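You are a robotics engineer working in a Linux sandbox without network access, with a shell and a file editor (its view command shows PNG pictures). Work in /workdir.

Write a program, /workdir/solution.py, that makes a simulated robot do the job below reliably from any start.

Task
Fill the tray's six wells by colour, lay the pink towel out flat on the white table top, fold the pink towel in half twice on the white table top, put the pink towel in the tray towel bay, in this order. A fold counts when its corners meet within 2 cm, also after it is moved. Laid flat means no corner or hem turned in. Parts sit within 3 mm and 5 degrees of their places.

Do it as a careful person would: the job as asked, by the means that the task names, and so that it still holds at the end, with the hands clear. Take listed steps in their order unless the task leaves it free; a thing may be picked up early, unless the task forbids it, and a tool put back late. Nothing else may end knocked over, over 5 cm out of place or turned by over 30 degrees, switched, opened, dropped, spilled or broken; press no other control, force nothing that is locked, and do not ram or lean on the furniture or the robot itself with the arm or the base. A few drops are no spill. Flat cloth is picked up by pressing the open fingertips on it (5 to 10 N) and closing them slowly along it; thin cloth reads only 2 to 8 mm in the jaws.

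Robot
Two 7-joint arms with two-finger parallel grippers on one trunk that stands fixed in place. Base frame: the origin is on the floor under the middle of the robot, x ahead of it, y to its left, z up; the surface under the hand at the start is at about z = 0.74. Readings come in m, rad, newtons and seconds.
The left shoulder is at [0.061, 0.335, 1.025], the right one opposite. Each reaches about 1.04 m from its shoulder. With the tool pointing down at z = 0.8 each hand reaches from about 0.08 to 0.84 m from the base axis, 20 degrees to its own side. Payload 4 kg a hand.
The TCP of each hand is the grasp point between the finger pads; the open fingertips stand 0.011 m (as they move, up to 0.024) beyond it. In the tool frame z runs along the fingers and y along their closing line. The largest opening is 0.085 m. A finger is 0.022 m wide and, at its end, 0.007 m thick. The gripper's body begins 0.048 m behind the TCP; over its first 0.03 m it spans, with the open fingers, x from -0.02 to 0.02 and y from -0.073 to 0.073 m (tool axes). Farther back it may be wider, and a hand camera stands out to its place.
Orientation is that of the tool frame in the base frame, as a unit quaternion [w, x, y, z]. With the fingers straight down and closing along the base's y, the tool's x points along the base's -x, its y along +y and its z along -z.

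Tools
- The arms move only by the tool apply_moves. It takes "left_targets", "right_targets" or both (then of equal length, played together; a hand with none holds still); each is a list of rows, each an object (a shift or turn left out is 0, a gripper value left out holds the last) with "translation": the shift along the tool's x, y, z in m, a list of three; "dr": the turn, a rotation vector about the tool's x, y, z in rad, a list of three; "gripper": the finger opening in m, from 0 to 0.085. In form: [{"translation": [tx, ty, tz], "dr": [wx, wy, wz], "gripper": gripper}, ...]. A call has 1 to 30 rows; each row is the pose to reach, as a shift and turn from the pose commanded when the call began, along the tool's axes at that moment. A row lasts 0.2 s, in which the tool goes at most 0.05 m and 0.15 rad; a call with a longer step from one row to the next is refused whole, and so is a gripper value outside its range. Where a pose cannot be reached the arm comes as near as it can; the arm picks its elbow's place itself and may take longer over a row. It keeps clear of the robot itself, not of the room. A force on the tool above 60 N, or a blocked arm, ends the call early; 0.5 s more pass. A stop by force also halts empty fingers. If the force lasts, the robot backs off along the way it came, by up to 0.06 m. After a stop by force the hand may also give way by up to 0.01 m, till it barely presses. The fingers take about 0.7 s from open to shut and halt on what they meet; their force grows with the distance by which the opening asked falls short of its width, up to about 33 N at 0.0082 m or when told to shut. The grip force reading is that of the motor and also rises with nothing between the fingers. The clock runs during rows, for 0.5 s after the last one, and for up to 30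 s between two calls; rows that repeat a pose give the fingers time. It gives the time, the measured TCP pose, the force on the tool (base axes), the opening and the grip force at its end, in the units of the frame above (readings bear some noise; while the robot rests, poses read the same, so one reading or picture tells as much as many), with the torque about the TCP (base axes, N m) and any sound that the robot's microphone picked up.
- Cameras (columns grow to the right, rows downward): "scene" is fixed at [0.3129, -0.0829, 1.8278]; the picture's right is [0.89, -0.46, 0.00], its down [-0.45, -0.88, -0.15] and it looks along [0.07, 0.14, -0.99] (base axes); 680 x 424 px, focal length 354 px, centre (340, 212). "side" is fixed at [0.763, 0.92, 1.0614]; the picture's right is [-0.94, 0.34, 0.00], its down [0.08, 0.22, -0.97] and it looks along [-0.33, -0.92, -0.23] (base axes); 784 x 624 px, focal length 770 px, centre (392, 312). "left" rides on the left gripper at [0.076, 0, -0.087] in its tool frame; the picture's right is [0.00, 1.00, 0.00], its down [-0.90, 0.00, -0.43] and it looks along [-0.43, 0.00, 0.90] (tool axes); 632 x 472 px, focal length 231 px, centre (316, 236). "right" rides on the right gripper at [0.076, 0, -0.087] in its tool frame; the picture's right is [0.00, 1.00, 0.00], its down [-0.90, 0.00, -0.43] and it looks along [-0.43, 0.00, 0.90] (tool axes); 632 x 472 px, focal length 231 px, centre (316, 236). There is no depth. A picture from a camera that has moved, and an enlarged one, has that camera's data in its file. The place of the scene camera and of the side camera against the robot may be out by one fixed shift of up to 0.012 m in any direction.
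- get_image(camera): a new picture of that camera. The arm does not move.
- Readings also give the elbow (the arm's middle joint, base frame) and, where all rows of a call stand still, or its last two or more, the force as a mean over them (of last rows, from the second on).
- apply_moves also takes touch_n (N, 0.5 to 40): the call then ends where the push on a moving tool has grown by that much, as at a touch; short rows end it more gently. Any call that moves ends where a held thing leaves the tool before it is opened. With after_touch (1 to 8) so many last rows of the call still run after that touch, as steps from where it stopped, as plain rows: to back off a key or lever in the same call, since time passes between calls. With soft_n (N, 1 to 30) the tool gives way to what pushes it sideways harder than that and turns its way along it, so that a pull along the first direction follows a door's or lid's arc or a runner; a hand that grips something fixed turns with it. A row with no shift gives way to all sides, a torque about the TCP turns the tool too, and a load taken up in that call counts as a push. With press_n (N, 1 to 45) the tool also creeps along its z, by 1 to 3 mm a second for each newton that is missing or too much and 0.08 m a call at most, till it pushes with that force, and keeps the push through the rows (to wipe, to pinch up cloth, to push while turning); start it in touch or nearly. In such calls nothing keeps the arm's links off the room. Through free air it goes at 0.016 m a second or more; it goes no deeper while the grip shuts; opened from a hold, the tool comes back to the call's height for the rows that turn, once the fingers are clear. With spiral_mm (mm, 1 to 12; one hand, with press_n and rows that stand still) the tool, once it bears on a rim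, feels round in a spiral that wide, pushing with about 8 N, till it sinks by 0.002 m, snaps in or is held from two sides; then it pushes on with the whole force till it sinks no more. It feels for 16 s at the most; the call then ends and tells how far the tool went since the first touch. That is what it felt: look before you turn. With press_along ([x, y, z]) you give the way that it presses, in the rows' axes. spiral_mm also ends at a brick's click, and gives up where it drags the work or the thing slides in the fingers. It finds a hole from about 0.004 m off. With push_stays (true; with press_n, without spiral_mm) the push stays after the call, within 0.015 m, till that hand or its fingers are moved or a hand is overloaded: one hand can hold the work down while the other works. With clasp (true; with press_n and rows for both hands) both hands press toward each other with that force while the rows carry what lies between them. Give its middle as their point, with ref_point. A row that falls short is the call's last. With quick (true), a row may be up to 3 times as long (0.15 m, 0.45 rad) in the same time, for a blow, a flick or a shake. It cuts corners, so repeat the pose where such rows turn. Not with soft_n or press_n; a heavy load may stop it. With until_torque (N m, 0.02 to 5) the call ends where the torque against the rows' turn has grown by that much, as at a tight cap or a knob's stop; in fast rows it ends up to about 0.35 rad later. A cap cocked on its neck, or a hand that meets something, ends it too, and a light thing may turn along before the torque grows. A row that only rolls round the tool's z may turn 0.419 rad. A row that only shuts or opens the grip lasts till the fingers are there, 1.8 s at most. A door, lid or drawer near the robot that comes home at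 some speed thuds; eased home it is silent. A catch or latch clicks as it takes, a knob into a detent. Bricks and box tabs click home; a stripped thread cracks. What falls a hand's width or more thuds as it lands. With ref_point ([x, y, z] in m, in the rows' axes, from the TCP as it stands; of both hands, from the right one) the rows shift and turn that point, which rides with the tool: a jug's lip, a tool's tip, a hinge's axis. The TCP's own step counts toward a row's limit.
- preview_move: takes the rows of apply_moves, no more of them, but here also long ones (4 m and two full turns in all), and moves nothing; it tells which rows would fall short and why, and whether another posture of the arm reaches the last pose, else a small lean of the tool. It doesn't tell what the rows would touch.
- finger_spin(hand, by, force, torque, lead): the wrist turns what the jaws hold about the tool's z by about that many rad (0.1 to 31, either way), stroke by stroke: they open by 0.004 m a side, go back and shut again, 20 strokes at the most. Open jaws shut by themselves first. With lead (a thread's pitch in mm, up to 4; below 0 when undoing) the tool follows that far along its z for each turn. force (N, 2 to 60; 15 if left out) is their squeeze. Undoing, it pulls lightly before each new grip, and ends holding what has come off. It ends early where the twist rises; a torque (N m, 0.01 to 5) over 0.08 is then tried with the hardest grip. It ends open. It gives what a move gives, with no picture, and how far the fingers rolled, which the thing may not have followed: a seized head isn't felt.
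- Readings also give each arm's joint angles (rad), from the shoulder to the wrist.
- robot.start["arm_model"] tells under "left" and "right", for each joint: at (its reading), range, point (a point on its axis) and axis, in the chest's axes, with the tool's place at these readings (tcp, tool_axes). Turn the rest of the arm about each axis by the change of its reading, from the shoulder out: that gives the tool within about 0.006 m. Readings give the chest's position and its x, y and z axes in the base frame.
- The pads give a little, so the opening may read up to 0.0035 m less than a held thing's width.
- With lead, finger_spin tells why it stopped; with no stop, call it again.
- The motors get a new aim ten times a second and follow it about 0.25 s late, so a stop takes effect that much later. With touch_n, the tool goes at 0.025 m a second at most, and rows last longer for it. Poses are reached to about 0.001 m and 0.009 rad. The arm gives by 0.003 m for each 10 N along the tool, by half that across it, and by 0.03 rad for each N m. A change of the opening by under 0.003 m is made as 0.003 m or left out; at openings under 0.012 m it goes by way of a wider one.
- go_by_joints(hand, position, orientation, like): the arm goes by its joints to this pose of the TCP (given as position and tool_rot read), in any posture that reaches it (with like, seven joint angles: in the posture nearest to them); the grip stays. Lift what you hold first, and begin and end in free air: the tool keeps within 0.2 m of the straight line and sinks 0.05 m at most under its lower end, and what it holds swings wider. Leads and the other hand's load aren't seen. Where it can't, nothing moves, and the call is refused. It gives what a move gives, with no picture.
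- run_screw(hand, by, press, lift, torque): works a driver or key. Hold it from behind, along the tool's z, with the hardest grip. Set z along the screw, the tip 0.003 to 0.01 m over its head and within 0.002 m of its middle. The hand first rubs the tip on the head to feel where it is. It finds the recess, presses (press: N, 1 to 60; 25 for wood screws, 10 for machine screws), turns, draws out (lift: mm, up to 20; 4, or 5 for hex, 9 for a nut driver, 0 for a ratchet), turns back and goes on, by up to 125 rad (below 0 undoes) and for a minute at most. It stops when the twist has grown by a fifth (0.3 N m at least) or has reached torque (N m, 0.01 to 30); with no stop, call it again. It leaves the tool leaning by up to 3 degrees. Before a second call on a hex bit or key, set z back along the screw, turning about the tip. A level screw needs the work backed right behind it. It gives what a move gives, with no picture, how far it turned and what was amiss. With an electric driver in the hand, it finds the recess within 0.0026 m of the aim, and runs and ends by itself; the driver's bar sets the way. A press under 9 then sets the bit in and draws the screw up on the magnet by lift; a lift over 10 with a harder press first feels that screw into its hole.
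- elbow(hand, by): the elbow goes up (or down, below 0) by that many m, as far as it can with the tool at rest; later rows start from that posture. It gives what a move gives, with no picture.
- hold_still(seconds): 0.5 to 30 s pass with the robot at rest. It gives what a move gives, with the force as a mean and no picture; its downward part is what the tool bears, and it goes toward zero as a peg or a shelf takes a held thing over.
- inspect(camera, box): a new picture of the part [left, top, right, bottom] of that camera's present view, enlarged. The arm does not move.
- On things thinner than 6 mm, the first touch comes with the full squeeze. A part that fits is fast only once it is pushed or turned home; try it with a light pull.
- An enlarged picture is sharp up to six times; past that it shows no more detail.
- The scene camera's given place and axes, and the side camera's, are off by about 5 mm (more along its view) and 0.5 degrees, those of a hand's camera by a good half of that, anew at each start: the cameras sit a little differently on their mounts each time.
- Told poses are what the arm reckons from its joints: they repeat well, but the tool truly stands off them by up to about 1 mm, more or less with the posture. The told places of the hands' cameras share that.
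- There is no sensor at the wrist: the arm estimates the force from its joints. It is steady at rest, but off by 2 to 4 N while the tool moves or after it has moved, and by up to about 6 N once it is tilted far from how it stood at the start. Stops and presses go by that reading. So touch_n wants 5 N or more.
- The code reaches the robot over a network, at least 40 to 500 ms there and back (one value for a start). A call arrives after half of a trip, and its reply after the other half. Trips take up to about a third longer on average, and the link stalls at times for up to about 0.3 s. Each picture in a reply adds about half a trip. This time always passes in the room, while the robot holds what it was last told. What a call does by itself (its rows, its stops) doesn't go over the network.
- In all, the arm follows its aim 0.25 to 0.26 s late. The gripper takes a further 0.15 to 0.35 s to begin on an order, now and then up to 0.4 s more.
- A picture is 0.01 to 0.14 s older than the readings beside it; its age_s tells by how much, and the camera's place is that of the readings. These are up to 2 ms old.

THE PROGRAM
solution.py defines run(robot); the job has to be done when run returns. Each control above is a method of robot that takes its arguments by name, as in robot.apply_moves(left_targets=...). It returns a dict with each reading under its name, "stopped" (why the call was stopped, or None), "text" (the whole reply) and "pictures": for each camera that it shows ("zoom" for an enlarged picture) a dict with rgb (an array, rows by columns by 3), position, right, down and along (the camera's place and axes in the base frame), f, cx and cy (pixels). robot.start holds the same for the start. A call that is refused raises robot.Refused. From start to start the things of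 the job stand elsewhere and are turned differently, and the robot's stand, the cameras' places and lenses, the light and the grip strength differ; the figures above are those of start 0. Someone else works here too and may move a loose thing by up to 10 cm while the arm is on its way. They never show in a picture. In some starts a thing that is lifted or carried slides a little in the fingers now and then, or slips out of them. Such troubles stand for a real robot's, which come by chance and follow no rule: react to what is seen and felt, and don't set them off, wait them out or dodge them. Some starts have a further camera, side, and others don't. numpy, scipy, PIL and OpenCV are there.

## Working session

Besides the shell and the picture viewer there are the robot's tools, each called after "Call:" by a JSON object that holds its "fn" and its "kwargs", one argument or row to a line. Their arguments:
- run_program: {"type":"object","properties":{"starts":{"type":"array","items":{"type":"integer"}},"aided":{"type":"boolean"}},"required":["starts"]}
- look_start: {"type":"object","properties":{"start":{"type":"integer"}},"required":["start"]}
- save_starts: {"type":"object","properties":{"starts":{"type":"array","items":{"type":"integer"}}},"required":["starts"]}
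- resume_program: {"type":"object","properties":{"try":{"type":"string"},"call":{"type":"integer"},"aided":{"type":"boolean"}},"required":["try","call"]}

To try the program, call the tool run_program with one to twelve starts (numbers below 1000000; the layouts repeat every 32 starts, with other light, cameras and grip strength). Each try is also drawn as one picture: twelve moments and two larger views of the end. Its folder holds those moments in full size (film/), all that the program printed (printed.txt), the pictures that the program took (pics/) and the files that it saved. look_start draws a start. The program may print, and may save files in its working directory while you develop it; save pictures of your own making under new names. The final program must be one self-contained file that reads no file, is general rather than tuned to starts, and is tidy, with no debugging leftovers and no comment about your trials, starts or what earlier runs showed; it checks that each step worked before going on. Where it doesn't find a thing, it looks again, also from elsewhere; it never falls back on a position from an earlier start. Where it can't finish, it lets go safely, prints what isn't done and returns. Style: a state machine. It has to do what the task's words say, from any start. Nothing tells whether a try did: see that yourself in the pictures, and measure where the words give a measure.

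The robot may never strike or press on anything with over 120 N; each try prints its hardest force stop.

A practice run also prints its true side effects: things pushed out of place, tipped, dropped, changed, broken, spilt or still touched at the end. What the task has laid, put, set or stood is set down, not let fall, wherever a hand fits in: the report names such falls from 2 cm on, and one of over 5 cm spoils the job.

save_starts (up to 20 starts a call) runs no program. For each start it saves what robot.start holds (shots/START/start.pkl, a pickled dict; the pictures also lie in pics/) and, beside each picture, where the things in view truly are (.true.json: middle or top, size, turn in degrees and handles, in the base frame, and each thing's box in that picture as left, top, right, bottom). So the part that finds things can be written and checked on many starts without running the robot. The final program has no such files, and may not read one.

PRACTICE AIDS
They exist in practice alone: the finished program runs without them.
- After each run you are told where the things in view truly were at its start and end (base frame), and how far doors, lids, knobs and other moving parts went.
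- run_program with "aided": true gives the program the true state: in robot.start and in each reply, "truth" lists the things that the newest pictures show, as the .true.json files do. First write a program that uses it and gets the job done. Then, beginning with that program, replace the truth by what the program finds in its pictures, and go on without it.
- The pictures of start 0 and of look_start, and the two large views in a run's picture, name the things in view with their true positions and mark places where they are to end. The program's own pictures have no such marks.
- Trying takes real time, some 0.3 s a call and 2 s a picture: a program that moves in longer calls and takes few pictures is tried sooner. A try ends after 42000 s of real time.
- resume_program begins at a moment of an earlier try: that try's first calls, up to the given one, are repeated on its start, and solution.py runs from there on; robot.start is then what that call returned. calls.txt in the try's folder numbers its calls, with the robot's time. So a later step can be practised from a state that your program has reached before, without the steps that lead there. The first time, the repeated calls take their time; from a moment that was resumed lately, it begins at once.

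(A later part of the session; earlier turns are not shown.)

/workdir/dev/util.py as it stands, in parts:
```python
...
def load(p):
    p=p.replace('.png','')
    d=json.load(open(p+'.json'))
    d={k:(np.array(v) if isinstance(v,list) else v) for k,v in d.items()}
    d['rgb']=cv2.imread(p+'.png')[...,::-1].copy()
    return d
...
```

```bash
cd /workdir; cat dev/src/20_vision.py dev/src/30_things.py
```

```text
# ------------------------------------------------------------------ the cameras

# Hue (degrees) and saturation of the log colour ratios, after white balance: the range
# of the hue, then the least saturation where a gloss pales it, the usual least and the most.
COLOURS = {"green": (135, 205, 0.12, 0.22, 9.0), "orange": (44, 68, 0.30, 0.74, 9.0),
           "red": (4, 42, 0.30, 0.66, 9.0), "blue": (215, 264, 0.12, 0.30, 9.0),
           "purple": (266, 325, 0.12, 0.21, 9.0), "wood": (60, 88, 0.30, 0.36, 0.88),
           "pink": (-14, 38, 0.14, 0.19, 0.72)}


def colour_terms(rgb, white):
    """Hue, saturation and log brightness of pixels, against the table's white."""
    r, g, b = np.moveaxis(np.log((rgb + 2.0) / (white + 2.0)), -1, 0)
    across, along = r - g, 1.155 * ((r + g) / 2 - b)
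    return (np.degrees(np.arctan2(along, across)) + 30) % 360 - 30, np.hypot(across, along), (r + g + b) / 3


def has_colour(terms, colour, pale=False):
    hue, saturation, brightness = terms
    if colour == "black":
        return (brightness < (-0.7 if pale else -0.9)) & (saturation < (0.42 if pale else 0.36))
    hue_from, hue_to, palest, least, most = COLOURS[colour]
    return (hue > hue_from) & (hue < hue_to) & (saturation > (palest if pale else least)) & (saturation < most)


class View:
    """One picture with its camera. mount is the camera's own small shift and turn."""

    def __init__(self, picture, white, mount=np.zeros(6)):
        self.rgb = cv2.GaussianBlur(picture["rgb"].astype(np.float32), (0, 0), 0.8)
        self.height, self.width = self.rgb.shape[:2]
        self.f = picture["f"]
        self.centre = np.array([picture["cx"], picture["cy"]], float)
        self.told_place = np.array(picture["position"], float)
        self.told_axes = np.array([picture["right"], picture["down"], picture["along"]], float).T
        self.white = white
        self.hidden = np.zeros((self.height, self.width), np.uint8)
        self.remount(mount)

    def remount(self, mount):
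        self.place = self.told_place + self.told_axes @ mount[:3]
        self.axes = self.told_axes @ turn_about(mount[3:])

    def project(self, points):
        local = (points - self.place) @ self.axes
        return self.centre + self.f * local[..., :2] / np.maximum(local[..., 2:], 1e-3)

    def rays(self, pixels):
        return at_height((pixels - self.centre) / self.f, 1.0) @ self.axes.T

    def on_level(self, pixels, z):
        rays = self.rays(pixels)
        return self.place + rays * (z - self.place[2]) / np.minimum(rays[..., 2:], -1e-3)

    def sample(self, image, pixels, outside=0.0):
        """Values of an image of this view at pixels (any shape that ends in 2)."""
        flat = np.clip(pixels.reshape(-1, 2) - 0.5, -9, 9999).astype(np.float32)
        flat = np.pad(flat, ((0, -len(flat) % 512), (0, 0))).reshape(-1, 512, 2)
        values = cv2.remap(image, flat, None, cv2.INTER_LINEAR, borderValue=(outside,) * 4)
        return values.reshape(-1, *image.shape[2:])[:pixels.size // 2].reshape(*pixels.shape[:-1], *image.shape[2:])

    def sees(self, pixels):
        return self.sample(self.hidden, pixels, outside=255) == 0

    def hide(self, points, margin=0):
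        """Marks the outline of a convex thing in front of the camera as not to be used."""
        hull = cv2.convexHull(np.clip(self.project(points), -2e4, 2e4).astype(np.int32))
        cv2.fillConvexPoly(self.hidden, hull, 255)
        if margin:
            cv2.polylines(self.hidden, [hull], True, 255, 2 * margin)

    def hide_hand(self, pose, opening):
        for box in hand_boxes(opening)[:-1]:
            corners = np.array(list(itertools.product(*np.maximum(box, [-1, -1, -0.09]).T)))
            points = pose.xyz + corners @ pose.rot.T
            if ((points - self.place) @ self.axes[:, 2]).min() > 0.005:
                self.hide(points, margin=round(self.f * 0.015))

    def terms(self):
        return colour_terms(self.rgb, self.white)

    def mask(self, colour):
        return (has_colour(self.terms, colour) & (self.hidden == 0)).astype(np.float32)

    def balance(self, table_z):
        """Takes the white from the bare table, where enough of it is in view."""
        pixels = np.stack(np.meshgrid(np.arange(4, self.width, 8), np.arange(4, self.height, 8)), -1) + 0.5
        ground = self.on_level(pixels, table_z)
        rgb = self.sample(self.rgb, pixels)
        bare = self.sees(pixels) & (np.abs(ground[..., 0] - 0.58) < 0.3) & (np.abs(ground[..., 1]) < 0.45)
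        if self.white is None:
            bare &= rgb.max(-1) < 1.45 * rgb.min(-1)
            self.white = np.median(rgb[bare] if bare.sum() > 50 else rgb.reshape(-1, 3), 0)
        _, saturation, brightness = colour_terms(rgb, self.white)
        bare &= (saturation < 0.15) & (brightness > -0.6)
        if bare.mean() > 0.12:
            self.white = np.median(rgb[bare], 0)

    def edges(self, colour, pixels, normals, reach):
        """Looks along the outward normals for the edge at which the colour ends. Returns how
        far from the pixels that is, whether an edge was found, and whether one could be."""
        half = max(2, round(self.f / 200))
        steps = np.arange(-reach - half - 1, reach + half + 2)
        line = pixels[:, None] + steps[:, None] * normals[:, None]
        aside = left_of(normals)[:, None] * half / 4
        rgb = sum(self.sample(self.rgb, line + k * aside) for k in range(-2, 3)) / 5
        seen = self.sees(line)
        coloured = np.cumsum(has_colour(colour_terms(rgb, self.white), colour, pale=True), 1)
        slope = norm(np.gradient(rgb, axis=1))
        at = np.arange(half + 1, len(steps) - half - 1)
        inside = (coloured[:, at - 1] - coloured[:, at - half - 1]) / half
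        outside = (coloured[:, at + half + 1] - coloured[:, at + 1]) / half
        peak = (slope[:, at] >= slope[:, at - 1]) & (slope[:, at] > slope[:, at + 1]) & seen[:, at]
        quality = peak * slope[:, at] / (slope[:, at] + 4) * inside * (1 - 0.6 * outside)
        best = (quality * np.exp(-(steps[at] / reach) ** 2)).argmax(1)
        rows = np.arange(len(pixels))
        before, top, after = (slope[rows, at[best] + k] for k in (-1, 0, 1))
        offset = steps[at[best]] + 0.5 * (after - before) / np.maximum(2 * top - before - after, 1e-6)
        return offset, quality[rows, best] > 0.17, seen[:, len(steps) // 2]


class Eyes:
    """Takes pictures with the hand cameras and the scene camera."""

    def __init__(self, robot, arms):
        self.robot, self.arms = robot, arms
        self.table_z = TABLE_Z
        self.mount = {h: np.zeros(6) for h in (*HANDS, "scene")}
        self.whole = {}

    def _view(self, camera, picture):
        view = View(picture, self.whole[camera].white if camera in self.whole else None, self.mount[camera])
        if camera in HANDS:
            view.hide_hand(self.arms.pose(camera), self.arms.width(camera))
        return view

    def look(self, camera):
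        view = self._view(camera, self.robot.get_image(camera=camera)["pictures"][camera])
        view.balance(self.table_z)
        self.whole[camera] = view
        return view

    def close_up(self, whole, camera, points, margin=12):
        """An enlarged picture of the points, from where the whole view was taken."""
        pixels = whole.project(np.asarray(points).reshape(-1, 3))
        size = np.array([whole.width, whole.height])
        span = size * np.clip(((np.ptp(pixels, axis=0) + 2 * margin) / size).max(), 1 / 5, 1)
        corner = np.clip((pixels.min(0) + pixels.max(0) - span) / 2, 0, size - span)
        box = [int(v) for v in (*corner, *(corner + span))]
        return self._view(camera, self.robot.inspect(camera=camera, box=box)["pictures"]["zoom"])


def resample(outline, count):
    """Evenly spaced places on a closed polygon: the edge each lies on and how far along it."""
    lengths = norm(np.roll(outline, -1, 0) - outline)
    ends = np.cumsum(lengths)
    at = (np.arange(count) + 0.5) / count * ends[-1]
    edge = np.searchsorted(ends, at)
    return edge, 1 - (ends[edge] - at) / lengths[edge]


def silhouette(view, pieces, count=110):
    """Points on the outline of convex pieces, and the outline's normals in the picture."""
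    pixels = [view.project(p).astype(np.float32) for p in pieces]
    hulls = [cv2.convexHull(p, returnPoints=False)[:, 0] for p in pixels]
    points, normals = [], []
    for k, (piece, flat, hull) in enumerate(zip(pieces, pixels, hulls)):
        edge, share = resample(flat[hull], count // len(pieces))
        a, b = hull[edge], np.roll(hull, -1)[edge]
        point = piece[a] + share[:, None] * (piece[b] - piece[a])
        normal = left_of(unit(flat[b] - flat[a]))
        normal *= np.sign(((flat[a] - flat[hull].mean(0)) * normal).sum(1, keepdims=True))
        free = [all(cv2.pointPolygonTest(pixels[j][hulls[j]], tuple(p), True) < -2
                    for j in range(len(pieces)) if j != k) for p in view.project(point).tolist()]
        points.append(point[free])
        normals.append(normal[free])
    return np.vstack(points), np.vstack(normals)


def fit_outline(view, outline, foot, rot, freedoms, reach):
    """Shifts and turns a rigid thing till its outline lies on the edges of its colours.

    outline(foot, rot) lists (colour, points, normals); each of the freedoms is a shift
    and a turn about the foot, as large as the doubt in it; reach is how far off the
    outline may be at first. Returns the new foot and rot and the share that fits."""
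    freedoms = np.asarray(freedoms, float)
    per_metre = view.f / norm(foot - view.place)
    fine = max(0.6, 0.00025 * per_metre)
    amounts = np.zeros(len(freedoms))
    fitting = 0.0
    for scale in (1.0, 1.0, 0.6, 0.35, 0.2, 0.1, 0.0):
        search = max(3, round(scale * reach * per_metre), round(4 * fine))
        twist = amounts @ freedoms
        origin = foot + twist[:3]
        slopes, offsets, visible = [], [], 0
        for colour, points, normals in outline(origin, turn_about(twist[3:]) @ rot):
            if len(points):
                pixels = view.project(points)
                offset, found, seen = view.edges(colour, pixels, normals, search)
                moved = points + 0.01 * (freedoms[:, None, :3] + np.cross(freedoms[:, None, 3:], points - origin))
                slopes.append((100 * (view.project(moved) - pixels) * normals).sum(-1).T[found])
                offsets.append(offset[found])
                visible += seen.sum()
        if sum(map(len, offsets)) < 8:
            return foot, rot, 0.0
        slopes, offsets = np.vstack(slopes), np.concatenate(offsets)
        step = np.zeros(len(freedoms))
        for width in np.geomspace(max(fine, search / 2), max(fine, search / 6), 4):
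            weights = 0.25 / width ** 2 / (1 + ((offsets - slopes @ step) / width) ** 2) ** 2
            step = np.linalg.solve((slopes.T * weights) @ slopes + np.eye(len(step)),
                                   (slopes.T * weights) @ offsets - amounts)
        amounts = amounts + step
        fitting = (np.abs(offsets - slopes @ step) < 2.5 * fine).sum() / max(visible, 20)
    twist = amounts @ freedoms
    return foot + twist[:3], turn_about(twist[3:]) @ rot, fitting


def shifts(directions, doubt):
    return [np.r_[np.asarray(d) * doubt, 0, 0, 0] for d in directions]


def turns(axes, doubt, pivot=np.zeros(3)):
    """Freedoms to turn about a pivot, which is given from the foot."""
    return [np.r_[np.cross(pivot, a), a] * doubt for a in axes]


LEVEL = np.eye(3)[:2]


# ------------------------------------------------------------------ the parts and the tray

@dataclass(frozen=True)
class Kind:
    """A part's shape: radii at heights above its foot, as far as it has its colour."""
    colour: str
    profile: tuple
    height: float
    grip_at: float      # height of the place that is taken between the pads
    plain_at: tuple     # heights without a label

    @property
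    def radius(self):
        return max(r for r, _ in self.profile)

    @property
    def has_head(self):
        return self.colour == "purple"

    @property
    def grip_width(self):
        return 2 * (HEAD_RADIUS if self.has_head else self.radius)


HEAD_RADIUS, HEAD_AT, HEAD_HALF = 0.009, 0.104, 0.025
HEAD_PROFILE = ((0.005, -0.018), (0.009, -0.014), (0.009, 0.014), (0.005, 0.018))
KINDS = {k.colour: k for k in (
    Kind("green", ((.026, 0), (.027, .001), (.027, .045), (.026, .046)), .046, .037, (.008, .025, .042)),
    Kind("orange", ((.019, 0), (.020, .001), (.020, .0485), (.0185, .050)), .050, .038, (.006, .040, .048)),
    Kind("black", ((.0155, 0), (.0165, .001), (.0165, .0505), (.015, .052)), .052, .039, (.007, .042, .050)),
    Kind("red", ((.010, 0), (.011, .001), (.011, .0595), (.009, .062)), .062, .044, (.008, .045, .058)),
    Kind("blue", ((.013, 0), (.014, .001), (.014, .062), (.012, .069)), .086, .050, (.006, .016, .056)),
    Kind("purple", ((.005, 0), (.006, .001), (.006, .088)), .113, .100, (.030, .050, .070, .104)))}

TRAY_HEIGHT = 0.024
TRAY_FLOOR = 0.005
RING_WIDTH = 0.006
TRAY_HALF = np.array([0.109, 0.152])    # along the row of wells, and from the bay to the wells
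BAY_SHIFT = -0.044
BAY_HALF = 0.101
CIRCLE = heading(np.linspace(0, 2 * math.pi, 48, endpoint=False))


class Part:
    """A part at a place; the z of rot is its axis, the x that of the roller's head."""

    def __init__(self, kind, foot, rot=np.eye(3)):
        self.kind, self.foot, self.rot = kind, np.array(foot, float), rot

    def at(self, height):
        return self.foot + height * self.rot[:, 2]

    @property
    def tilt(self):
        return math.acos(np.clip(self.rot[2, 2], -1, 1))

    def pieces(self):
        pieces = [np.vstack([at_height(CIRCLE * r, z) for r, z in self.kind.profile])]
        if self.kind.has_head:
            head = np.vstack([at_height(CIRCLE * r, x) for r, x in HEAD_PROFILE])
            pieces.append(head[:, [2, 0, 1]] + UP * HEAD_AT)
        return [self.foot + p @ self.rot.T for p in pieces]

    def surface(self):
        """Points all over the part, for keeping clear of it."""
        kind = self.kind
        heights = np.linspace(0, kind.height, round(kind.height / 0.008))
        points = [at_height(CIRCLE[::3] * kind.radius, z) for z in heights]
        if kind.has_head:
            points += [at_height(CIRCLE[::6] * HEAD_RADIUS, x)[:, [2, 0, 1]] + UP * HEAD_AT
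                       for x in np.linspace(-HEAD_HALF, HEAD_HALF, 7)]
        return self.foot + np.vstack(points) @ self.rot.T

    def fitted(self, view, freedoms, reach):
        """The part as it fits the picture best, and the share of its outline that fits."""
        def outline(foot, rot):
            return [(self.kind.colour, *silhouette(view, Part(self.kind, foot, rot).pieces()))]
        foot, rot, share = fit_outline(view, outline, self.foot, self.rot, freedoms, reach)
        return Part(self.kind, foot, rot), share

    def overlap(self, view):
        """How well the part's outline and its colour cover each other near it, 0 to 1."""
        drawn = np.zeros(view.hidden.shape, np.uint8)
        for piece in self.pieces():
            cv2.fillConvexPoly(drawn, cv2.convexHull(np.clip(view.project(piece), -2e4, 2e4).astype(np.int32)), 1)
        rim = max(2, round(0.006 * view.f / norm(self.foot - view.place)))
        around = (cv2.dilate(drawn, np.ones((2 * rim + 1,) * 2)) > drawn) & (view.hidden == 0)
        inside = (drawn > 0) & (view.hidden == 0)
        mask = view.mask(self.kind.colour)
        return max(0.0, (mask[inside].sum() - mask[around].sum()) / max(inside.sum(), 0.5 * drawn.sum(), 1))


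def standing_scores(view, kind, feet):
    """For each foot, how much the view looks as if the part stood there (NaN if hidden)."""
    mask = view.mask(kind.colour)
    aside = at_height(left_of(unit((feet - view.place)[:, :2])), 0.0)[:, None]
    axis = feet[:, None] + np.outer(kind.plain_at, UP)
    inner = view.project(np.concatenate([axis + k * kind.radius * aside for k in (-0.5, 0, 0.5)], 1))
    outer = view.project(np.concatenate([axis[:, :3] + k * (kind.radius + 0.007) * aside for k in (-1, 1)], 1))
    scores = view.sample(mask, inner).mean(1) - view.sample(mask, outer).mean(1)
    return np.where(view.sees(inner).mean(1) > 0.8, scores, np.nan)


def find_standing(views, kind, feet):
    """The standing part among the given feet that the views agree on best, or None."""
    scores = np.array([standing_scores(v, kind, feet) for v in views])
    agreed = np.nansum(scores, 0) / (np.isfinite(scores).sum(0) + 0.3)
    best = agreed.argmax()
    if agreed[best] < 0.25:
        return None
    able = [v for v, s in zip(views, scores) if s[best] > 0.2]
    view = min(able, key=lambda v: norm(v.place - feet[best]) / v.f)
    spins = np.arange(0, math.pi, math.pi / 12) if kind.has_head else [0.0]
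    part = max((Part(kind, feet[best], turn_about(UP * s)) for s in spins),
               key=lambda p: sum(p.overlap(v) for v in able))
    part, _ = part.fitted(view, shifts(LEVEL, 0.006) + turns([UP], 0.3 * kind.has_head), 0.008)
    return part if part.overlap(view) > 0.3 else None


def grid(low, high, step):
    xs, ys = (np.arange(a, b, step) for a, b in zip(low, high))
    return np.stack(np.meshgrid(xs, ys, indexing="ij"), -1)


class Tray:
    """The tray: the middle of its top, its turn, and each well's place on it by colour."""

    def __init__(self, top, rot, wells):
        self.top, self.rot, self.wells = np.array(top, float), rot, wells

    def place(self, xy, z=0.0):
        return self.top + at_height(xy, z) @ self.rot.T

    def well(self, colour):
        return self.place(self.wells[colour])

    def ring(self, colour):
        return self.place(self.wells[colour] + CIRCLE * (KINDS[colour].radius + RING_WIDTH))

    def rings(self):
        return np.vstack([self.ring(c) for c in self.wells])

    def covers(self, points, margin=0.0):
        return (np.abs(((at_height(points, 0.0) - self.top) @ self.rot)[..., :2]) < TRAY_HALF + margin).all(-1)

    def ring_outline(self, view, colour):
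        points = self.ring(colour)
        pixels = view.project(points)
        normals = left_of(unit(np.roll(pixels, -1, 0) - np.roll(pixels, 1, 0)))
        return points, normals * np.sign(((pixels - pixels.mean(0)) * normals).sum())

    def fitted(self, view, reach, colours=None):
        """The tray as its rings fit the picture best, and the share of them that fits."""
        def outline(top, rot):
            return [(c, *Tray(top, rot, self.wells).ring_outline(view, c)) for c in colours or self.wells]
        middle = self.rings().mean(0) - self.top
        freedoms = shifts(LEVEL, reach) + turns([UP], 5 * reach, middle)
        top, rot, share = fit_outline(view, outline, self.top, self.rot, freedoms, reach)
        return Tray(top, rot, self.wells), share


def plan_map(views, colour, places, z):
    """For each place on a level, the share of the views that show the colour there."""
    shown = seen = 0
    for view in views:
        pixels = view.project(at_height(places, z))
        shown = shown + view.sample(view.mask(colour), pixels)
        seen = seen + view.sees(pixels)
    return (shown / np.maximum(seen, 1)).astype(np.float32)


def largest_patch(mask):
    count, labels, stats, _ = cv2.connectedComponentsWithStats(mask.astype(np.uint8))
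    return labels == 1 + stats[1:, cv2.CC_STAT_AREA].argmax() if count > 1 else np.zeros(mask.shape, bool)


def find_tray(views, table_z, wells=None):
    """The tray by its wood, and the wells by their coloured rings unless they are known."""
    step, top_z = 0.002, table_z + TRAY_HEIGHT
    places = grid((0.15, -0.5), (0.95, 0.7), step)
    wood = cv2.morphologyEx((plan_map(views, "wood", places, top_z) > 0.4).astype(np.uint8),
                            cv2.MORPH_CLOSE, np.ones((3, 3)))
    wood = largest_patch(wood)
    if wood.sum() < 50:
        return None
    middle, sides, degrees = cv2.minAreaRect((places[wood] * 1000).astype(np.float32))
    if np.abs(np.sort(sides) / 2000 - TRAY_HALF).max() > 0.012:
        return None
    rot = turn_about(UP * math.radians(degrees + (90 if sides[0] > sides[1] else 0)))
    tray = Tray(at_height(np.array(middle) / 1000, top_z), rot, wells or {})
    strip = grid((-TRAY_HALF[0], BAY_SHIFT + BAY_HALF), TRAY_HALF, step)

    def colours_on(spots):
        return {c: plan_map(views, c, tray.place(spots), top_z) for c in KINDS}
    ends = [colours_on(strip), colours_on(-strip)]
    amounts = [sum(np.sqrt(m.sum()) for m in end.values()) for end in ends]
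    if amounts[1] > amounts[0]:
        tray.rot = rot @ turn_about(UP * math.pi)
    if not wells:
        for colour, shown in ends[int(amounts[1] > amounts[0])].items():
            radius = (KINDS[colour].radius + RING_WIDTH) / step
            distance = norm(grid((-25, -25), (26, 26), 1))
            disc, around = distance < radius, np.abs(distance - radius - 2) < 1.5
            match = cv2.filter2D(shown, -1, disc / disc.sum() - around / around.sum(), borderType=cv2.BORDER_CONSTANT)
            if match.max() < 0.25:
                return None
            tray.wells[colour] = strip[np.unravel_index(match.argmax(), match.shape)]
    return tray


def calibrate(views, tray):
    """Finds the camera's seat on its mount, the tray's height and the wells' exact places
    from views of the rings from several sides. Returns mount, tray and the misfit."""
    colours = list(tray.wells)
    edges = []
    for view in views:
        pixels, which = [], []
        for k, colour in enumerate(colours):
            alone, share = tray.fitted(view, 0.007, [colour])
            points, normals = alone.ring_outline(view, colour)
            offset, found, _ = view.edges(colour, view.project(points), normals, 4)
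            if share > 0.5:
                pixels.append((view.project(points) + offset[:, None] * normals)[found])
                which += [k] * found.sum()
        if pixels:
            edges.append((view, np.vstack(pixels), np.array(which)))
    if len(edges) < 3 or len(set(np.concatenate([which for _, _, which in edges]))) < len(colours):
        raise Setback("the wells' rings are not seen well enough")
    radii = np.array([KINDS[c].radius + RING_WIDTH for c in colours])
    doubts = np.r_[[0.003] * 3, [0.006] * 3, 0.0003, 0.0003, [0.01] * 2 * len(colours)]
    first = np.array([tray.well(c)[:2] for c in colours])

    def misfits(x):
        values = x * doubts
        centres = first + values[8:].reshape(-1, 2)
        result = []
        for view, pixels, which in edges:
            view.remount(values[:6])
            ground = view.on_level(pixels, tray.top[2] + values[6])[:, :2]
            result.append((norm(ground - centres[which]) - radii[which] - values[7]) / 0.0005)
        return np.concatenate(result + [x])
    solution = least_squares(misfits, np.zeros(len(doubts)), loss="soft_l1")
    values = solution.x * doubts
    centres = at_height(first + values[8:].reshape(-1, 2), 0.0)
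    shift = at_height((centres[:, :2] - first).mean(0), values[6])
    wells = dict(zip(colours, ((centres - at_height(tray.top + shift, 0.0)) @ tray.rot)[:, :2]))
    return values[:6], Tray(tray.top + shift, tray.rot, wells), 0.0005 * np.median(np.abs(solution.fun))
```

```bash
cd /workdir; cat dev/build.py dev/util.py dev/t3.py dev/mont.py dev/lib0.py
```

```text
import glob,sys
src=''.join(open(f).read() for f in sorted(glob.glob('/workdir/dev/src/*.py')))
open('/workdir/dev/sol.py','w').write(src)
if len(sys.argv)>1:
    open('/workdir/solution.py','w').write(src+''.join('\n\n'+open('/workdir/dev/'+a).read() for a in sys.argv[1:] if a!='final'))
import json,cv2,numpy as np,pickle,glob
np.set_printoptions(precision=4,suppress=True,linewidth=200)
def load(p):
    p=p.replace('.png','')
    d=json.load(open(p+'.json'))
    d={k:(np.array(v) if isinstance(v,list) else v) for k,v in d.items()}
    d['rgb']=cv2.imread(p+'.png')[...,::-1].copy()
    return d
def proj(c,P):
    d=np.asarray(P)-c['position']; z=d@c['along']
    return np.stack([c['cx']+c['f']*(d@c['right'])/z,c['cy']+c['f']*(d@c['down'])/z],-1)
def rect(c,x0,x1,y0,y1,z,res):
    xs=np.arange(x1,x0,-res);ys=np.arange(y1,y0,-res)
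    X,Y=np.meshgrid(xs,ys,indexing='ij')
    uv=proj(c,np.stack([X,Y,X*0+z],-1)).astype(np.float32)-0.5
    return cv2.remap(c['rgb'],uv[...,0],uv[...,1],cv2.INTER_LINEAR)
def save(n,rgb): cv2.imwrite(n,np.ascontiguousarray(rgb[...,::-1]))
from util import *
from sol import *
import time
def rq(q): return Rotation.from_quat([q[1],q[2],q[3],q[0]]).as_matrix()
MR=np.array([[0,1,0],[-.9027,0,-.4303],[-.4303,0,.9027]]).T
def view(path,white=None,mount=np.zeros(6),opening=0.085):
    p=load(path); v=View(p,white,mount)
    R=v.told_axes@MR.T; pose=Pose.of(v.told_place-R@[.0763,0,-.087],R,0); v.pose=pose
    v.hide_hand(pose,opening)
    if white is None: v.balance(.74)
    return v
def draw(v,parts=(),tray=None):
    im=v.rgb.astype(np.uint8).copy(); im[v.hidden>0,2]=110
    for p in parts:
        for q in v.project(silhouette(v,p.pieces())[0]): cv2.circle(im,tuple(int(x*16-8) for x in q),8,(255,255,0),-1,cv2.LINE_AA,4)
    if tray:
        for q in v.project(tray.rings()): cv2.circle(im,tuple(int(x*16-8) for x in q),8,(0,255,255),-1,cv2.LINE_AA,4)
    return im
def tile(ims,cols):
    ims=ims+[ims[0]*0]*(-len(ims)%cols)
    return np.vstack([np.hstack(ims[i:i+cols]) for i in range(0,len(ims),cols)])
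if __name__=='__main__':
    P='../runs/005_start0/pics/'
    v=view(P+'008_left'); t=time.time()
    tray=find_tray([v],.74); print(tray.top,tray.rot[0],tray.wells,time.time()-t)
    vs=[view(P+n+'_left',v.white) for n in('011','014','018','020')]
    t=time.time(); mount,tray,mis=calibrate(vs,tray); print(mount*1000,tray.top,tray.wells,mis,time.time()-t)
    print({c:tray.well(c) for c in tray.wells})
    for w in vs: print(tray.fitted(w,0.003)[0].top-tray.top,tray.fitted(w,0.003)[1])
    v.remount(mount)
    feet=at_height(grid((.24,-.3),(.95,.6),.004).reshape(-1,2),.74); feet=feet[~tray.covers(feet)]
    T={t['name'].split()[0]:t for t in json.load(open('../shots/0/pics/000_side.true.json'))['things']}
    parts=[]
    for c,k in KINDS.items():
        t=time.time();p=find_standing([v],k,feet); print(c,None if p is None else (p.foot[:2]-T[c]['centre'][:2],p.overlap(v)),time.time()-t)
        if p: parts.append(p)
    ims=[draw(v,parts,tray),draw(vs[1],(),tray)]
    for c,a,b,d in(('green','026','030','034'),('orange','043','048','051'),('black','060','064','068'),('blue','094','098','102'),('purple','110','114','118')):
        k=KINDS[c];w=view(P+a+'_zoom',v.white,mount,min(.085,k.grip_width+.024))
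        p=Part(k,at_height(T[c]['centre'],.74)+[.003,-.003,0],turn_about(UP*math.radians(T[c]['yaw']+8)))
        t=time.time();p,sh=p.fitted(w,shifts(LEVEL,.006)+turns([UP],.3*k.has_head),.008); print(c,'pre',(p.foot[:2]-T[c]['centre'][:2])*1000,round(sh,2),math.degrees(angle_of(p.rot[:,0])),time.time()-t,'in tool',w.pose.rot.T@(p.foot-w.pose.xyz)*1000)
        ims.append(draw(w,[p]))
        w=view(P+b+'_zoom',v.white,mount,k.grip_width); R=w.pose.rot
        fr=lambda R,p:shifts(R.T,.003)+turns([R[:,1]],.06,p.rot[:,2]*k.grip_at)
        q,sh=p.fitted(w,fr(R,p),.005); print('   held',R.T@(q.foot-w.pose.xyz)*1000,round(sh,2),math.degrees(q.tilt),q.foot[2])
        ims.append(draw(w,[q]))
        w2=view(P+d+'_zoom',v.white,mount,k.grip_width); R2=w2.pose.rot
        q=Part(k,w2.pose.xyz+R2@R.T@(q.foot-w.pose.xyz),R2@R.T@q.rot)
        q,sh=q.fitted(w2,fr(R2,q),.005); print('   over',R2.T@(q.foot-w2.pose.xyz)*1000,round(sh,2),math.degrees(q.tilt))
        for pc in q.pieces(): w2.hide(pc,2)
        t2,sh=tray.fitted(w2,.005); print('   tray',t2.well(c),sh,'foot',q.foot)
        ims.append(draw(w2,[q],t2))
    save('m1.png',cv2.resize(tile(ims,5),None,fx=.64,fy=.64,interpolation=cv2.INTER_AREA))
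import sys,cv2,numpy as np
def mont(files,out,cols=3,w=None):
    ims=[cv2.imread(f) for f in files]
    if w: ims=[cv2.resize(i,(w,int(i.shape[0]*w/i.shape[1])),interpolation=cv2.INTER_AREA if w<i.shape[1] else cv2.INTER_CUBIC) for i in ims]
    H=max(i.shape[0] for i in ims);W=max(i.shape[1] for i in ims)
    rows=(len(ims)+cols-1)//cols
    M=np.zeros((H*rows,W*cols,3),np.uint8)
    for k,i in enumerate(ims):
        y,x=k//cols*H,k%cols*W
        M[y:y+i.shape[0],x:x+i.shape[1]]=i
        cv2.putText(M,files[k][-28:],(x+3,y+12),0,0.4,(0,255,255),1)
    cv2.imwrite(out,M)
if __name__=='__main__':
    mont(sys.argv[4:],sys.argv[1],int(sys.argv[2]),int(sys.argv[3]) or None)
import math
import numpy as np
import cv2
from scipy.spatial.transform import Rotation

HANDS = ("left", "right")
DOWN = np.diag([-1.0, 1.0, -1.0])
TABLE = 0.74
D = math.radians

def rot_of(q):
    return Rotation.from_quat([q[1], q[2], q[3], q[0]]).as_matrix()

class Pose:
    def __init__(self, xyz, yaw=0.0, lean=(0.0, 0.0), grip=None):
        self.xyz = np.array(xyz, float); self.yaw = float(yaw); self.lean = np.array(lean, float); self.grip = grip
    @property
    def rot(self):
        swing = Rotation.from_rotvec([self.lean[1], -self.lean[0], 0.0])
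        return (swing * Rotation.from_rotvec([0, 0, self.yaw])).as_matrix() @ DOWN
    def but(self, xyz=None, yaw=None, lean=None, grip=None, z=None, by=(0, 0, 0)):
        p = Pose(self.xyz if xyz is None else xyz, self.yaw if yaw is None else yaw, self.lean if lean is None else lean, grip)
        if z is not None: p.xyz[2] = z
        p.xyz += by
        return p
    def towards(self, o, t):
        g = o.grip if self.grip is None or o.grip is None else self.grip + t * (o.grip - self.grip)
        return Pose(self.xyz + t * (o.xyz - self.xyz), self.yaw + t * (o.yaw - self.yaw), self.lean + t * (o.lean - self.lean), g)
    @staticmethod
    def of(xyz, rot, near_yaw):
        z = rot[:, 2]; s = np.hypot(z[0], z[1])
        lean = z[:2] / max(s, 1e-9) * math.atan2(s, -z[2])
        m = Rotation.from_rotvec([lean[1], -lean[0], 0.0]).as_matrix().T @ rot @ DOWN
        yaw = math.atan2(m[1, 0], m[0, 0])
        return Pose(xyz, near_yaw + (yaw - near_yaw + math.pi) % (2 * math.pi) - math.pi, lean)

class Arms:
    def __init__(self, robot):
        self.robot = robot; self.pose = {}; self.grip = {h: 0.085 for h in HANDS}
        self.note(robot.start)
    def note(self, r):
        self.last = r
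        for h in HANDS:
            if h + "_position" in r:
                if h in self.pose: near = self.pose[h].yaw
                else:
                    q = r[h + "_joint angles"]; s = 1 if h == 'left' else -1
                    near = -s * (q[6] + q[0]) - 2.4
                self.pose[h] = Pose.of(r[h + "_position"], rot_of(r[h + "_tool_rot"]), near)
        return r
    def rows(self, h, poses):
        p0 = self.pose[h]; R0 = p0.rot; rows = []
        for p in poses:
            row = {"translation": (R0.T @ (p.xyz - p0.xyz)).tolist(), "dr": Rotation.from_matrix(R0.T @ p.rot).as_rotvec().tolist()}
            if p.grip is not None: row["gripper"] = float(np.clip(p.grip, 0, 0.085))
            rows.append(row)
        return rows
    def move(self, ways, speed=0.22, turn=0.6, slow_grip=False, rest=0, **opts):
        ways = {h: (w if isinstance(w, list) else [w]) for h, w in ways.items()}
        at = {h: self.pose[h].but(grip=self.grip[h] if slow_grip else None) for h in ways}
        tr = {h: [] for h in ways}
        for k in range(len(next(iter(ways.values())))):
            n = 1
            for h in ways:
                a, b = at[h], ways[h][k]
                ang = math.hypot(b.yaw - a.yaw, np.linalg.norm(b.lean - a.lean))
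                n = max(n, math.ceil(np.linalg.norm(b.xyz - a.xyz) / (speed * 0.2)), math.ceil(ang / (turn * 0.2)))
                if slow_grip and b.grip is not None and a.grip is not None: n = max(n, math.ceil(abs(b.grip - a.grip) / (slow_grip * 0.2)))
            for h in ways:
                tr[h] += [at[h].towards(ways[h][k], (i + 1) / n) for i in range(n)]
                at[h] = ways[h][k] if slow_grip else ways[h][k].but()
        for h in ways: tr[h] += [tr[h][-1]] * rest
        n = len(next(iter(tr.values()))); parts = math.ceil(n / 30); size = math.ceil(n / parts)
        for i in range(0, n, size):
            args = {h + "_targets": self.rows(h, tr[h][i:i + size]) for h in ways}
            r = self.robot.apply_moves(**args, **opts)
            for h in ways:
                self.pose[h] = tr[h][i:i + size][-1]
                for p in tr[h][i:i + size]:
                    if p.grip is not None: self.grip[h] = p.grip
            self.note(r)
            if r["stopped"]: print('STOPPED', r['stopped']); break
        for h in ways:
            e = np.linalg.norm(self.pose[h].xyz - tr[h][-1].xyz)
            if e > 0.004 and not opts: print('SHORT', h, round(e, 4), [l for l in r['text'].split('\n') if ':' not in l or 'short' in l])
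        return r

def towel(robot, cam='scene', tag=''):
    r = robot.get_image(camera=cam)
    for t in r.get('truth', []):
        if t['name'] == 'pink towel':
            c = np.array(t['own_corners'])
            print(tag, 'own', c.tolist(), 'open', t['lies_open'], 'top', t['top_z'], 'sides', np.linalg.norm(c - np.roll(c, 1, 0), axis=1).round(3), {k: v for k, v in t.items() if k not in ('name', 'centre', 'corners', 'top_z', 'own_corners', 'lies_open', 'box')})
            return c
def say(A, tag=''):
    r = A.last
    print(tag, 't', r['time'], *[f"| {h} {r[h+'_position']} F{r[h+'_force']} w{r[h+'_grip_width']} g{r[h+'_grasp_force']}" for h in HANDS], r['stopped'] or '', r.get('sound', ''))
```

View /workdir/start0/pics/000_scene.png

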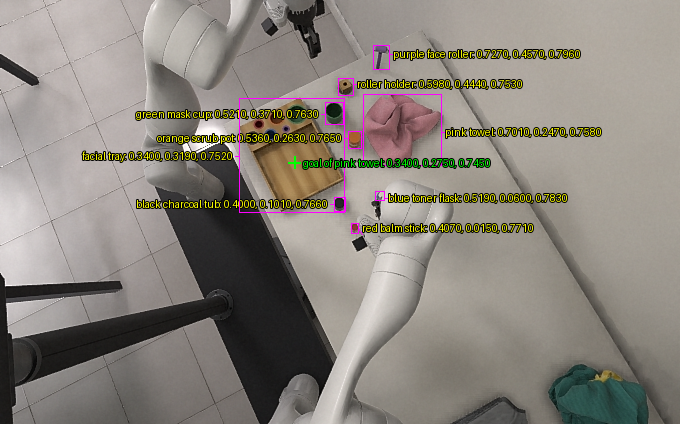

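View /workdir/start0/pics/000_side.png

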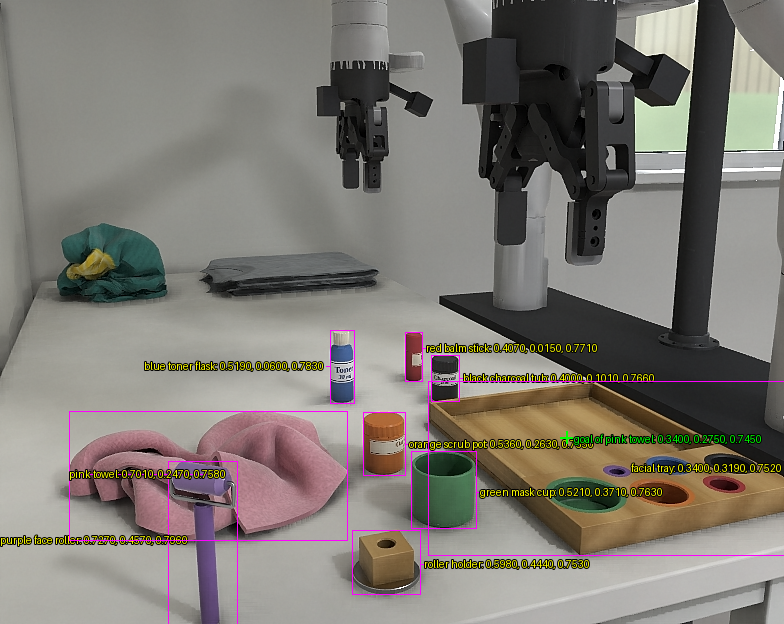

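```bash
cd /workdir; ls runs/005_start0 runs/006_start1; head -c 5000 runs/005_start0/printed.txt; echo; cat dev/e2.py; python3 -c "
import json
d=json.load(open('shots/0/pics/000_scene.true.json'))
for t in d['things']: print(t)
print({k:v for k,v in d.items() if k!='things'})"
```

```text
runs/005_start0:
calls.txt
film
film.png
pics
printed.txt
solution.py

runs/006_start1:
calls.txt
film
film.png
pics
printed.txt
solution.py
CAL 0 [0.3688 0.4245 0.8589] [0.0, 0.0, 1.0, 0.0] [ 0.0759 -0.0012 -0.0872]
CAL -90 [0.3406 0.3938 0.8605] [-0.001, 0.708, 0.706, -0.001] [ 0.07520161  0.00034059 -0.08720161]
CAL -180 [0.3102 0.4239 0.8603] [-0.001, 1.0, 0.002, 0.002] [ 0.07674473  0.00113179 -0.08709584]
CAL -270 [0.3401 0.4541 0.8594] [0.0, -0.706, 0.708, 0.001] [ 0.07777574 -0.00039692 -0.08721059]
grip t 29.7 | left [0.5211, 0.3709, 0.7861] F[-0.2, -1.5, 0.1] w0.054 g18.4 | right [0.3501, -0.4502, 1.0003] F[1.1, 0.5, -0.6] w0.0853 g0.1  
over t 32.8 | left [0.4181, 0.4254, 0.8239] F[-0.7, 0.1, 0.6] w0.054 g18.5 | right [0.3501, -0.4502, 1.0003] F[1.0, -2.4, 1.4] w0.0853 g0.1  
STOPPED stopped in row 1 (left hand): the force on the tool changed by as much as was asked; the commanded pose now lies on the row's line, as far along as the tool got
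down 0.7903 t 34.6 | left [0.4167, 0.4253, 0.8065] F[-0.7, -2.2, -0.1] w0.0537 g18.5 | right [0.35, -0.4502, 1.0003] F[2.0, -1.1, 1.3] w0.0853 g0.1 stopped in row 1 (left hand): the force on the tool changed by as much as was asked; the commanded pose now lies on the row's line, as far along as the tool got 
STOPPED stopped in row 1 (left hand): it sank and bears again, or is held from two sides; the commanded pose is now the measured one
spiral t 40.1 | left [0.4182, 0.4229, 0.7894] F[-0.6, -1.7, -0.2] w0.0537 g17.7 | right [0.3501, -0.4502, 1.0003] F[2.3, -0.9, 1.5] w0.0853 g0.0 stopped in row 1 (left hand): it sank and bears again, or is held from two sides; the commanded pose is now the measured one 
['chest position: [0.0, 0.0, 1.0248]', 'chest axes: [[1.0, 0.0, 0.0], [0.0, 1.0, 0.0], [0.0, 0.0, 1.0]]', 'stopped in row 1 (left hand): it sank and bears again, or is held from two sides; the commanded pose is now the measured one']
[('green mask cup', [0.417, 0.423, 0.768], 0), ('facial tray', [0.343, 0.319, 0.752], 0)]
grip t 47.9 | left [0.5363, 0.2633, 0.7888] F[0.6, -1.0, 0.6] w0.0397 g18.7 | right [0.35, -0.4502, 1.0003] F[1.7, -0.8, -0.4] w0.0853 g0.1  
over t 51.0 | left [0.3531, 0.4449, 0.8278] F[-0.8, -0.8, -0.8] w0.0397 g18.2 | right [0.3501, -0.4502, 1.0003] F[0.7, -0.5, -0.1] w0.0853 g0.1  
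STOPPED stopped in row 1 (left hand): the force on the tool changed by as much as was asked; the commanded pose now lies on the row's line, as far along as the tool got
down 0.7936 t 53.5 | left [0.3558, 0.4442, 0.7936] F[0.4, -1.5, 0.7] w0.0397 g18.3 | right [0.3501, -0.4502, 1.0003] F[0.9, -0.7, 0.6] w0.0853 g0.0 stopped in row 1 (left hand): the force on the tool changed by as much as was asked; the commanded pose now lies on the row's line, as far along as the tool got 
[('orange scrub pot', [0.356, 0.444, 0.77], 0), ('facial tray', [0.343, 0.32, 0.752], 0)]
grip t 62.5 | left [0.3999, 0.1009, 0.7907] F[-1.4, -0.7, 0.8] w0.0327 g18.9 | right [0.3501, -0.4502, 1.0003] F[0.7, -0.4, -0.8] w0.0853 g0.1  
over t 68.0 | left [0.2583, 0.4182, 0.8295] F[-0.1, -1.2, -0.9] w0.0327 g18.6 | right [0.3501, -0.4501, 1.0003] F[1.3, -2.2, -0.1] w0.0853 g0.2  
STOPPED stopped in row 1 (left hand): the force on the tool changed by as much as was asked; the commanded pose now lies on the row's line, as far along as the tool got
down 0.7953 t 69.9 | left [0.2602, 0.4181, 0.8128] F[-0.6, -0.1, -0.5] w0.0327 g18.8 | right [0.35, -0.4502, 1.0003] F[1.3, -2.3, -0.2] w0.0853 g0.0 stopped in row 1 (left hand): the force on the tool changed by as much as was asked; the commanded pose now lies on the row's line, as far along as the tool got 
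spiral t 82.5 | left [0.261, 0.4191, 0.8063] F[-2.3, -1.0, -0.6] w0.0327 g18.1 | right [0.35, -0.4502, 1.0003] F[1.3, -2.2, 0.0] w0.0853 g0.0  
["left joints allow a turn about the tool's z of: [6.283, 0.0]", 'chest position: [0.0, 0.0, 1.0248]', 'chest axes: [[1.0, 0.0, 0.0], [0.0, 1.0, 0.0], [0.0, 0.0, 1.0]]']
[('black charcoal tub', [0.26, 0.419, 0.771], 0), ('facial tray', [0.344, 0.32, 0.752], 0)]
SHORT left 0.3584 ['left hand out of reach, approached as far as the arm can: row 4 (row 4: joint 7 at its end (1 is at the shoulder); short by 0.007 m and 0.0 rad)']
SHORT left 0.3717 ['left hand out of reach, approached as far as the arm can: row 1 (row 1: joint 7 at its end (1 is at the shoulder); short by 0.019 m and 0.0 rad)']
grip t 89.2 | left [0.2864, 0.3446, 0.9204] F[-0.3, -1.1, -0.3] w0.0181 g0.2 | right [0.35, -0.4502, 1.0003] F[-0.5, -2.2, 0.9] w0.0853 g0.1  
over t 91.1 | left [0.2953, 0.451, 0.838] F[1.0, -2.8, 0.2] w0.0181 g0.0 | right [0.35, -0.4502, 1.0003] F[-1.2, 0.3, -0.1] w0.0853 g0.0  
down 0.8031 t 93.4 | left [0.2959, 0.4497, 0.7981] F[0.8, -1.1, 1.3] w0.0181 g0.1 | right [0.35, -0.4502, 1.0003] F[-1.1, 0.5, -0.3] w0.0853 g0.0  
[('red balm stick', [0.407, 0.015, 0.771], 0), ('facial tray', [0.344, 0.32, 0.752], 0)]
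grip t 103.1 | left [0.5193, 0.06, 0.8065] F[-0.8, -0.7, -0.1] w0.0281 g18.3 | right [0.3501, -0.4502, 1.0003] F[0.1, 0.6, 0.4] w0.0853 g0.1  
over t 106.8 | left [0.3152, 0.4044, 0.8453] F[-0.5, -1.2, -1.0] w0.0281 g18.8 | right [0.35, -0.4501, 1.0
def zoom(robot,cam,pic,P,half):
    d=np.array(P)-pic['position']; z=d@pic['along']
    u=pic['cx']+pic['f']*(d@pic['right'])/z; v=pic['cy']+pic['f']*(d@pic['down'])/z
    H,W=pic['rgb'].shape[:2]; h=pic['f']*half/z; w=h*W/H
    box=[int(max(0,u-w)),int(max(0,v-h)),int(min(W,u+w)),int(min(H,v+h))]
    return robot.inspect(camera=cam,box=box)
def tipx(w): return 0.0243-0.057+math.sqrt(0.057**2-(w/2-0.006)**2)
def run(robot):
    A=Arms(robot)
    T={t['name'].split()[0]:t for t in robot.start['truth']}
    side=robot.start['pictures']['side']
    for n in ('green','orange','blue','black','red','purple'):
        zoom(robot,'side',side,T[n]['centre'],T[n]['size'][2]*0.7)
    tr=np.array(T['facial']['centre'][:2])
    W=dict(green=(.077,.107),orange=(.015,.126),purple=(.0255,.078),blue=(-.026,.084),red=(-.0445,.1315),black=(-.081,.099))
    A.move({'left':Pose([0.45,0.25,1.05],0),'right':Pose([0.35,-0.45,1.0],0)})
    robot.get_image(camera='left')
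    for yaw in (0,-90,-180,-270):
        p=Pose([tr[0],tr[1]+0.105,0.86],D(yaw)); p.xyz-=p.rot[:,0]*0.03
        A.move({'left':p}); r=robot.get_image(camera='left'); print('CAL',yaw,A.pose['left'].xyz,A.last['left_tool_rot'],A.pose['left'].rot.T@(r['pictures']['left']['position']-A.pose['left'].xyz))
        if yaw in(0,-90): zoom(robot,'side',side,p.xyz+[0,0,0.05],0.1)
    for n,tips,dia in (('green',.025,.054),('orange',.026,.04),('black',.027,.033),('red',.034,.022),('blue',.042,.028),('purple',.088,.018)):
        c=np.array(T[n]['centre']); h=T[n]['size'][2]
        yaw=0 if n!='purple' else D((T[n]['yaw']+180)%180-180)
        zt=TABLE+tips+tipx(dia); op=min(0.085,dia+0.024)
        A.move({'left':[A.pose['left'].but(z=0.92),Pose([c[0],c[1],0.92],yaw,grip=op),Pose([c[0],c[1],TABLE+h+0.045],yaw)]})
        pic=robot.get_image(camera='left')['pictures']['left']; zoom(robot,'left',pic,c,0.05)
        A.move({'left':A.pose['left'].but(xyz=[c[0],c[1],zt])},speed=0.1)
        A.move({'left':A.pose['left'].but(grip=dia-0.004)});say(A,'grip')
        pic=robot.get_image(camera='left')['pictures']['left'];zoom(robot,'left',pic,c,0.05)
        w=tr+W[n]; zw=zt+0.005
        A.move({'left':[A.pose['left'].but(z=zt+0.12),Pose([w[0],w[1],zt+0.12],0),Pose([w[0],w[1],zt+0.024+0.015],0)]});say(A,'over')
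        pic=robot.get_image(camera='left')['pictures']['left'];zoom(robot,'left',pic,[w[0],w[1],0.785],0.06)
        r=A.move({'left':Pose([w[0],w[1],zw-0.004],0)},touch_n=7);say(A,'down %.4f'%zw)
        if A.pose['left'].xyz[2]>zw+0.005:
            r=A.move({'left':A.pose['left'].but()},press_n=8,spiral_mm=4);say(A,'spiral');print(r['text'].split('\n')[-3:])
        A.move({'left':A.pose['left'].but(grip=dia+0.008)})
        A.move({'left':A.pose['left'].but(by=(0,0,0.07))})
        r=robot.get_image(camera='left'); print([ (t['name'],t['centre'],t['tilt']) for t in r['truth'] if t['name'].split()[0] in (n,'facial')])
    A.move({'left':Pose([0.45,0.35,1.0],0)})
{'name': 'green mask cup', 'centre': [0.521, 0.371, 0.763], 'size': [0.054, 0.054, 0.046], 'yaw': -109.0, 'tilt': 0, 'foot_top_z': [0.74, 0.786], 'box': [325, 102, 343, 124]}
{'name': 'orange scrub pot', 'centre': [0.536, 0.263, 0.765], 'size': [0.04, 0.04, 0.05], 'yaw': -120.0, 'tilt': 0, 'foot_top_z': [0.74, 0.79], 'box': [348, 131, 361, 148]}
{'name': 'blue toner flask', 'centre': [0.519, 0.06, 0.783], 'size': [0.028, 0.028, 0.086], 'yaw': -178.0, 'tilt': 0, 'foot_top_z': [0.74, 0.826], 'box': [375, 191, 384, 200]}
{'name': 'black charcoal tub', 'centre': [0.4, 0.101, 0.766], 'size': [0.033, 0.033, 0.052], 'yaw': 156.0, 'tilt': 0, 'foot_top_z': [0.74, 0.792], 'box': [334, 197, 345, 211]}
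{'name': 'red balm stick', 'centre': [0.407, 0.015, 0.771], 'size': [0.022, 0.022, 0.062], 'yaw': -91.0, 'tilt': 0, 'foot_top_z': [0.74, 0.802], 'box': [351, 223, 358, 233]}
{'name': 'purple face roller', 'centre': [0.727, 0.457, 0.796], 'size': [0.05, 0.018, 0.113], 'yaw': 141.0, 'tilt': 0, 'foot_top_z': [0.74, 0.853], 'box': [373, 45, 389, 69]}
{'name': 'pink towel', 'centre': [0.701, 0.247, 0.758], 'corners': [[0.583, 0.292, 0.753], [0.597, 0.149, 0.743], [0.818, 0.212, 0.768], [0.728, 0.346, 0.744]], 'top_z': 0.797, 'own_corners': [[0.716, 0.259, 0.743], [0.82, 0.229, 0.743], [0.614, 0.176, 0.743], [0.686, 0.359, 0.748]], 'lies_open': 0.37, 'box': [363, 94, 441, 165]}
{'name': 'white table top', 'top': [0.558, -0.206, 0.74], 'size': [1.423, 0.72], 'yaw': 90.0}
{'name': 'tray towel bay', 'top': [0.34, 0.275, 0.745], 'size': [0.202, 0.204], 'yaw': 90.0}
{'name': 'roller holder', 'centre': [0.598, 0.444, 0.753], 'size': [0.05, 0.05, 0.026], 'yaw': -90.0, 'tilt': 0, 'foot_top_z': [0.74, 0.766], 'box': [338, 78, 353, 95]}
{'name': 'facial tray', 'centre': [0.34, 0.319, 0.752], 'size': [0.304, 0.218, 0.024], 'yaw': -90.0, 'tilt': 0, 'foot_top_z': [0.74, 0.764], 'box': [239, 98, 344, 212]}
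{'time_s': 0.0}
```

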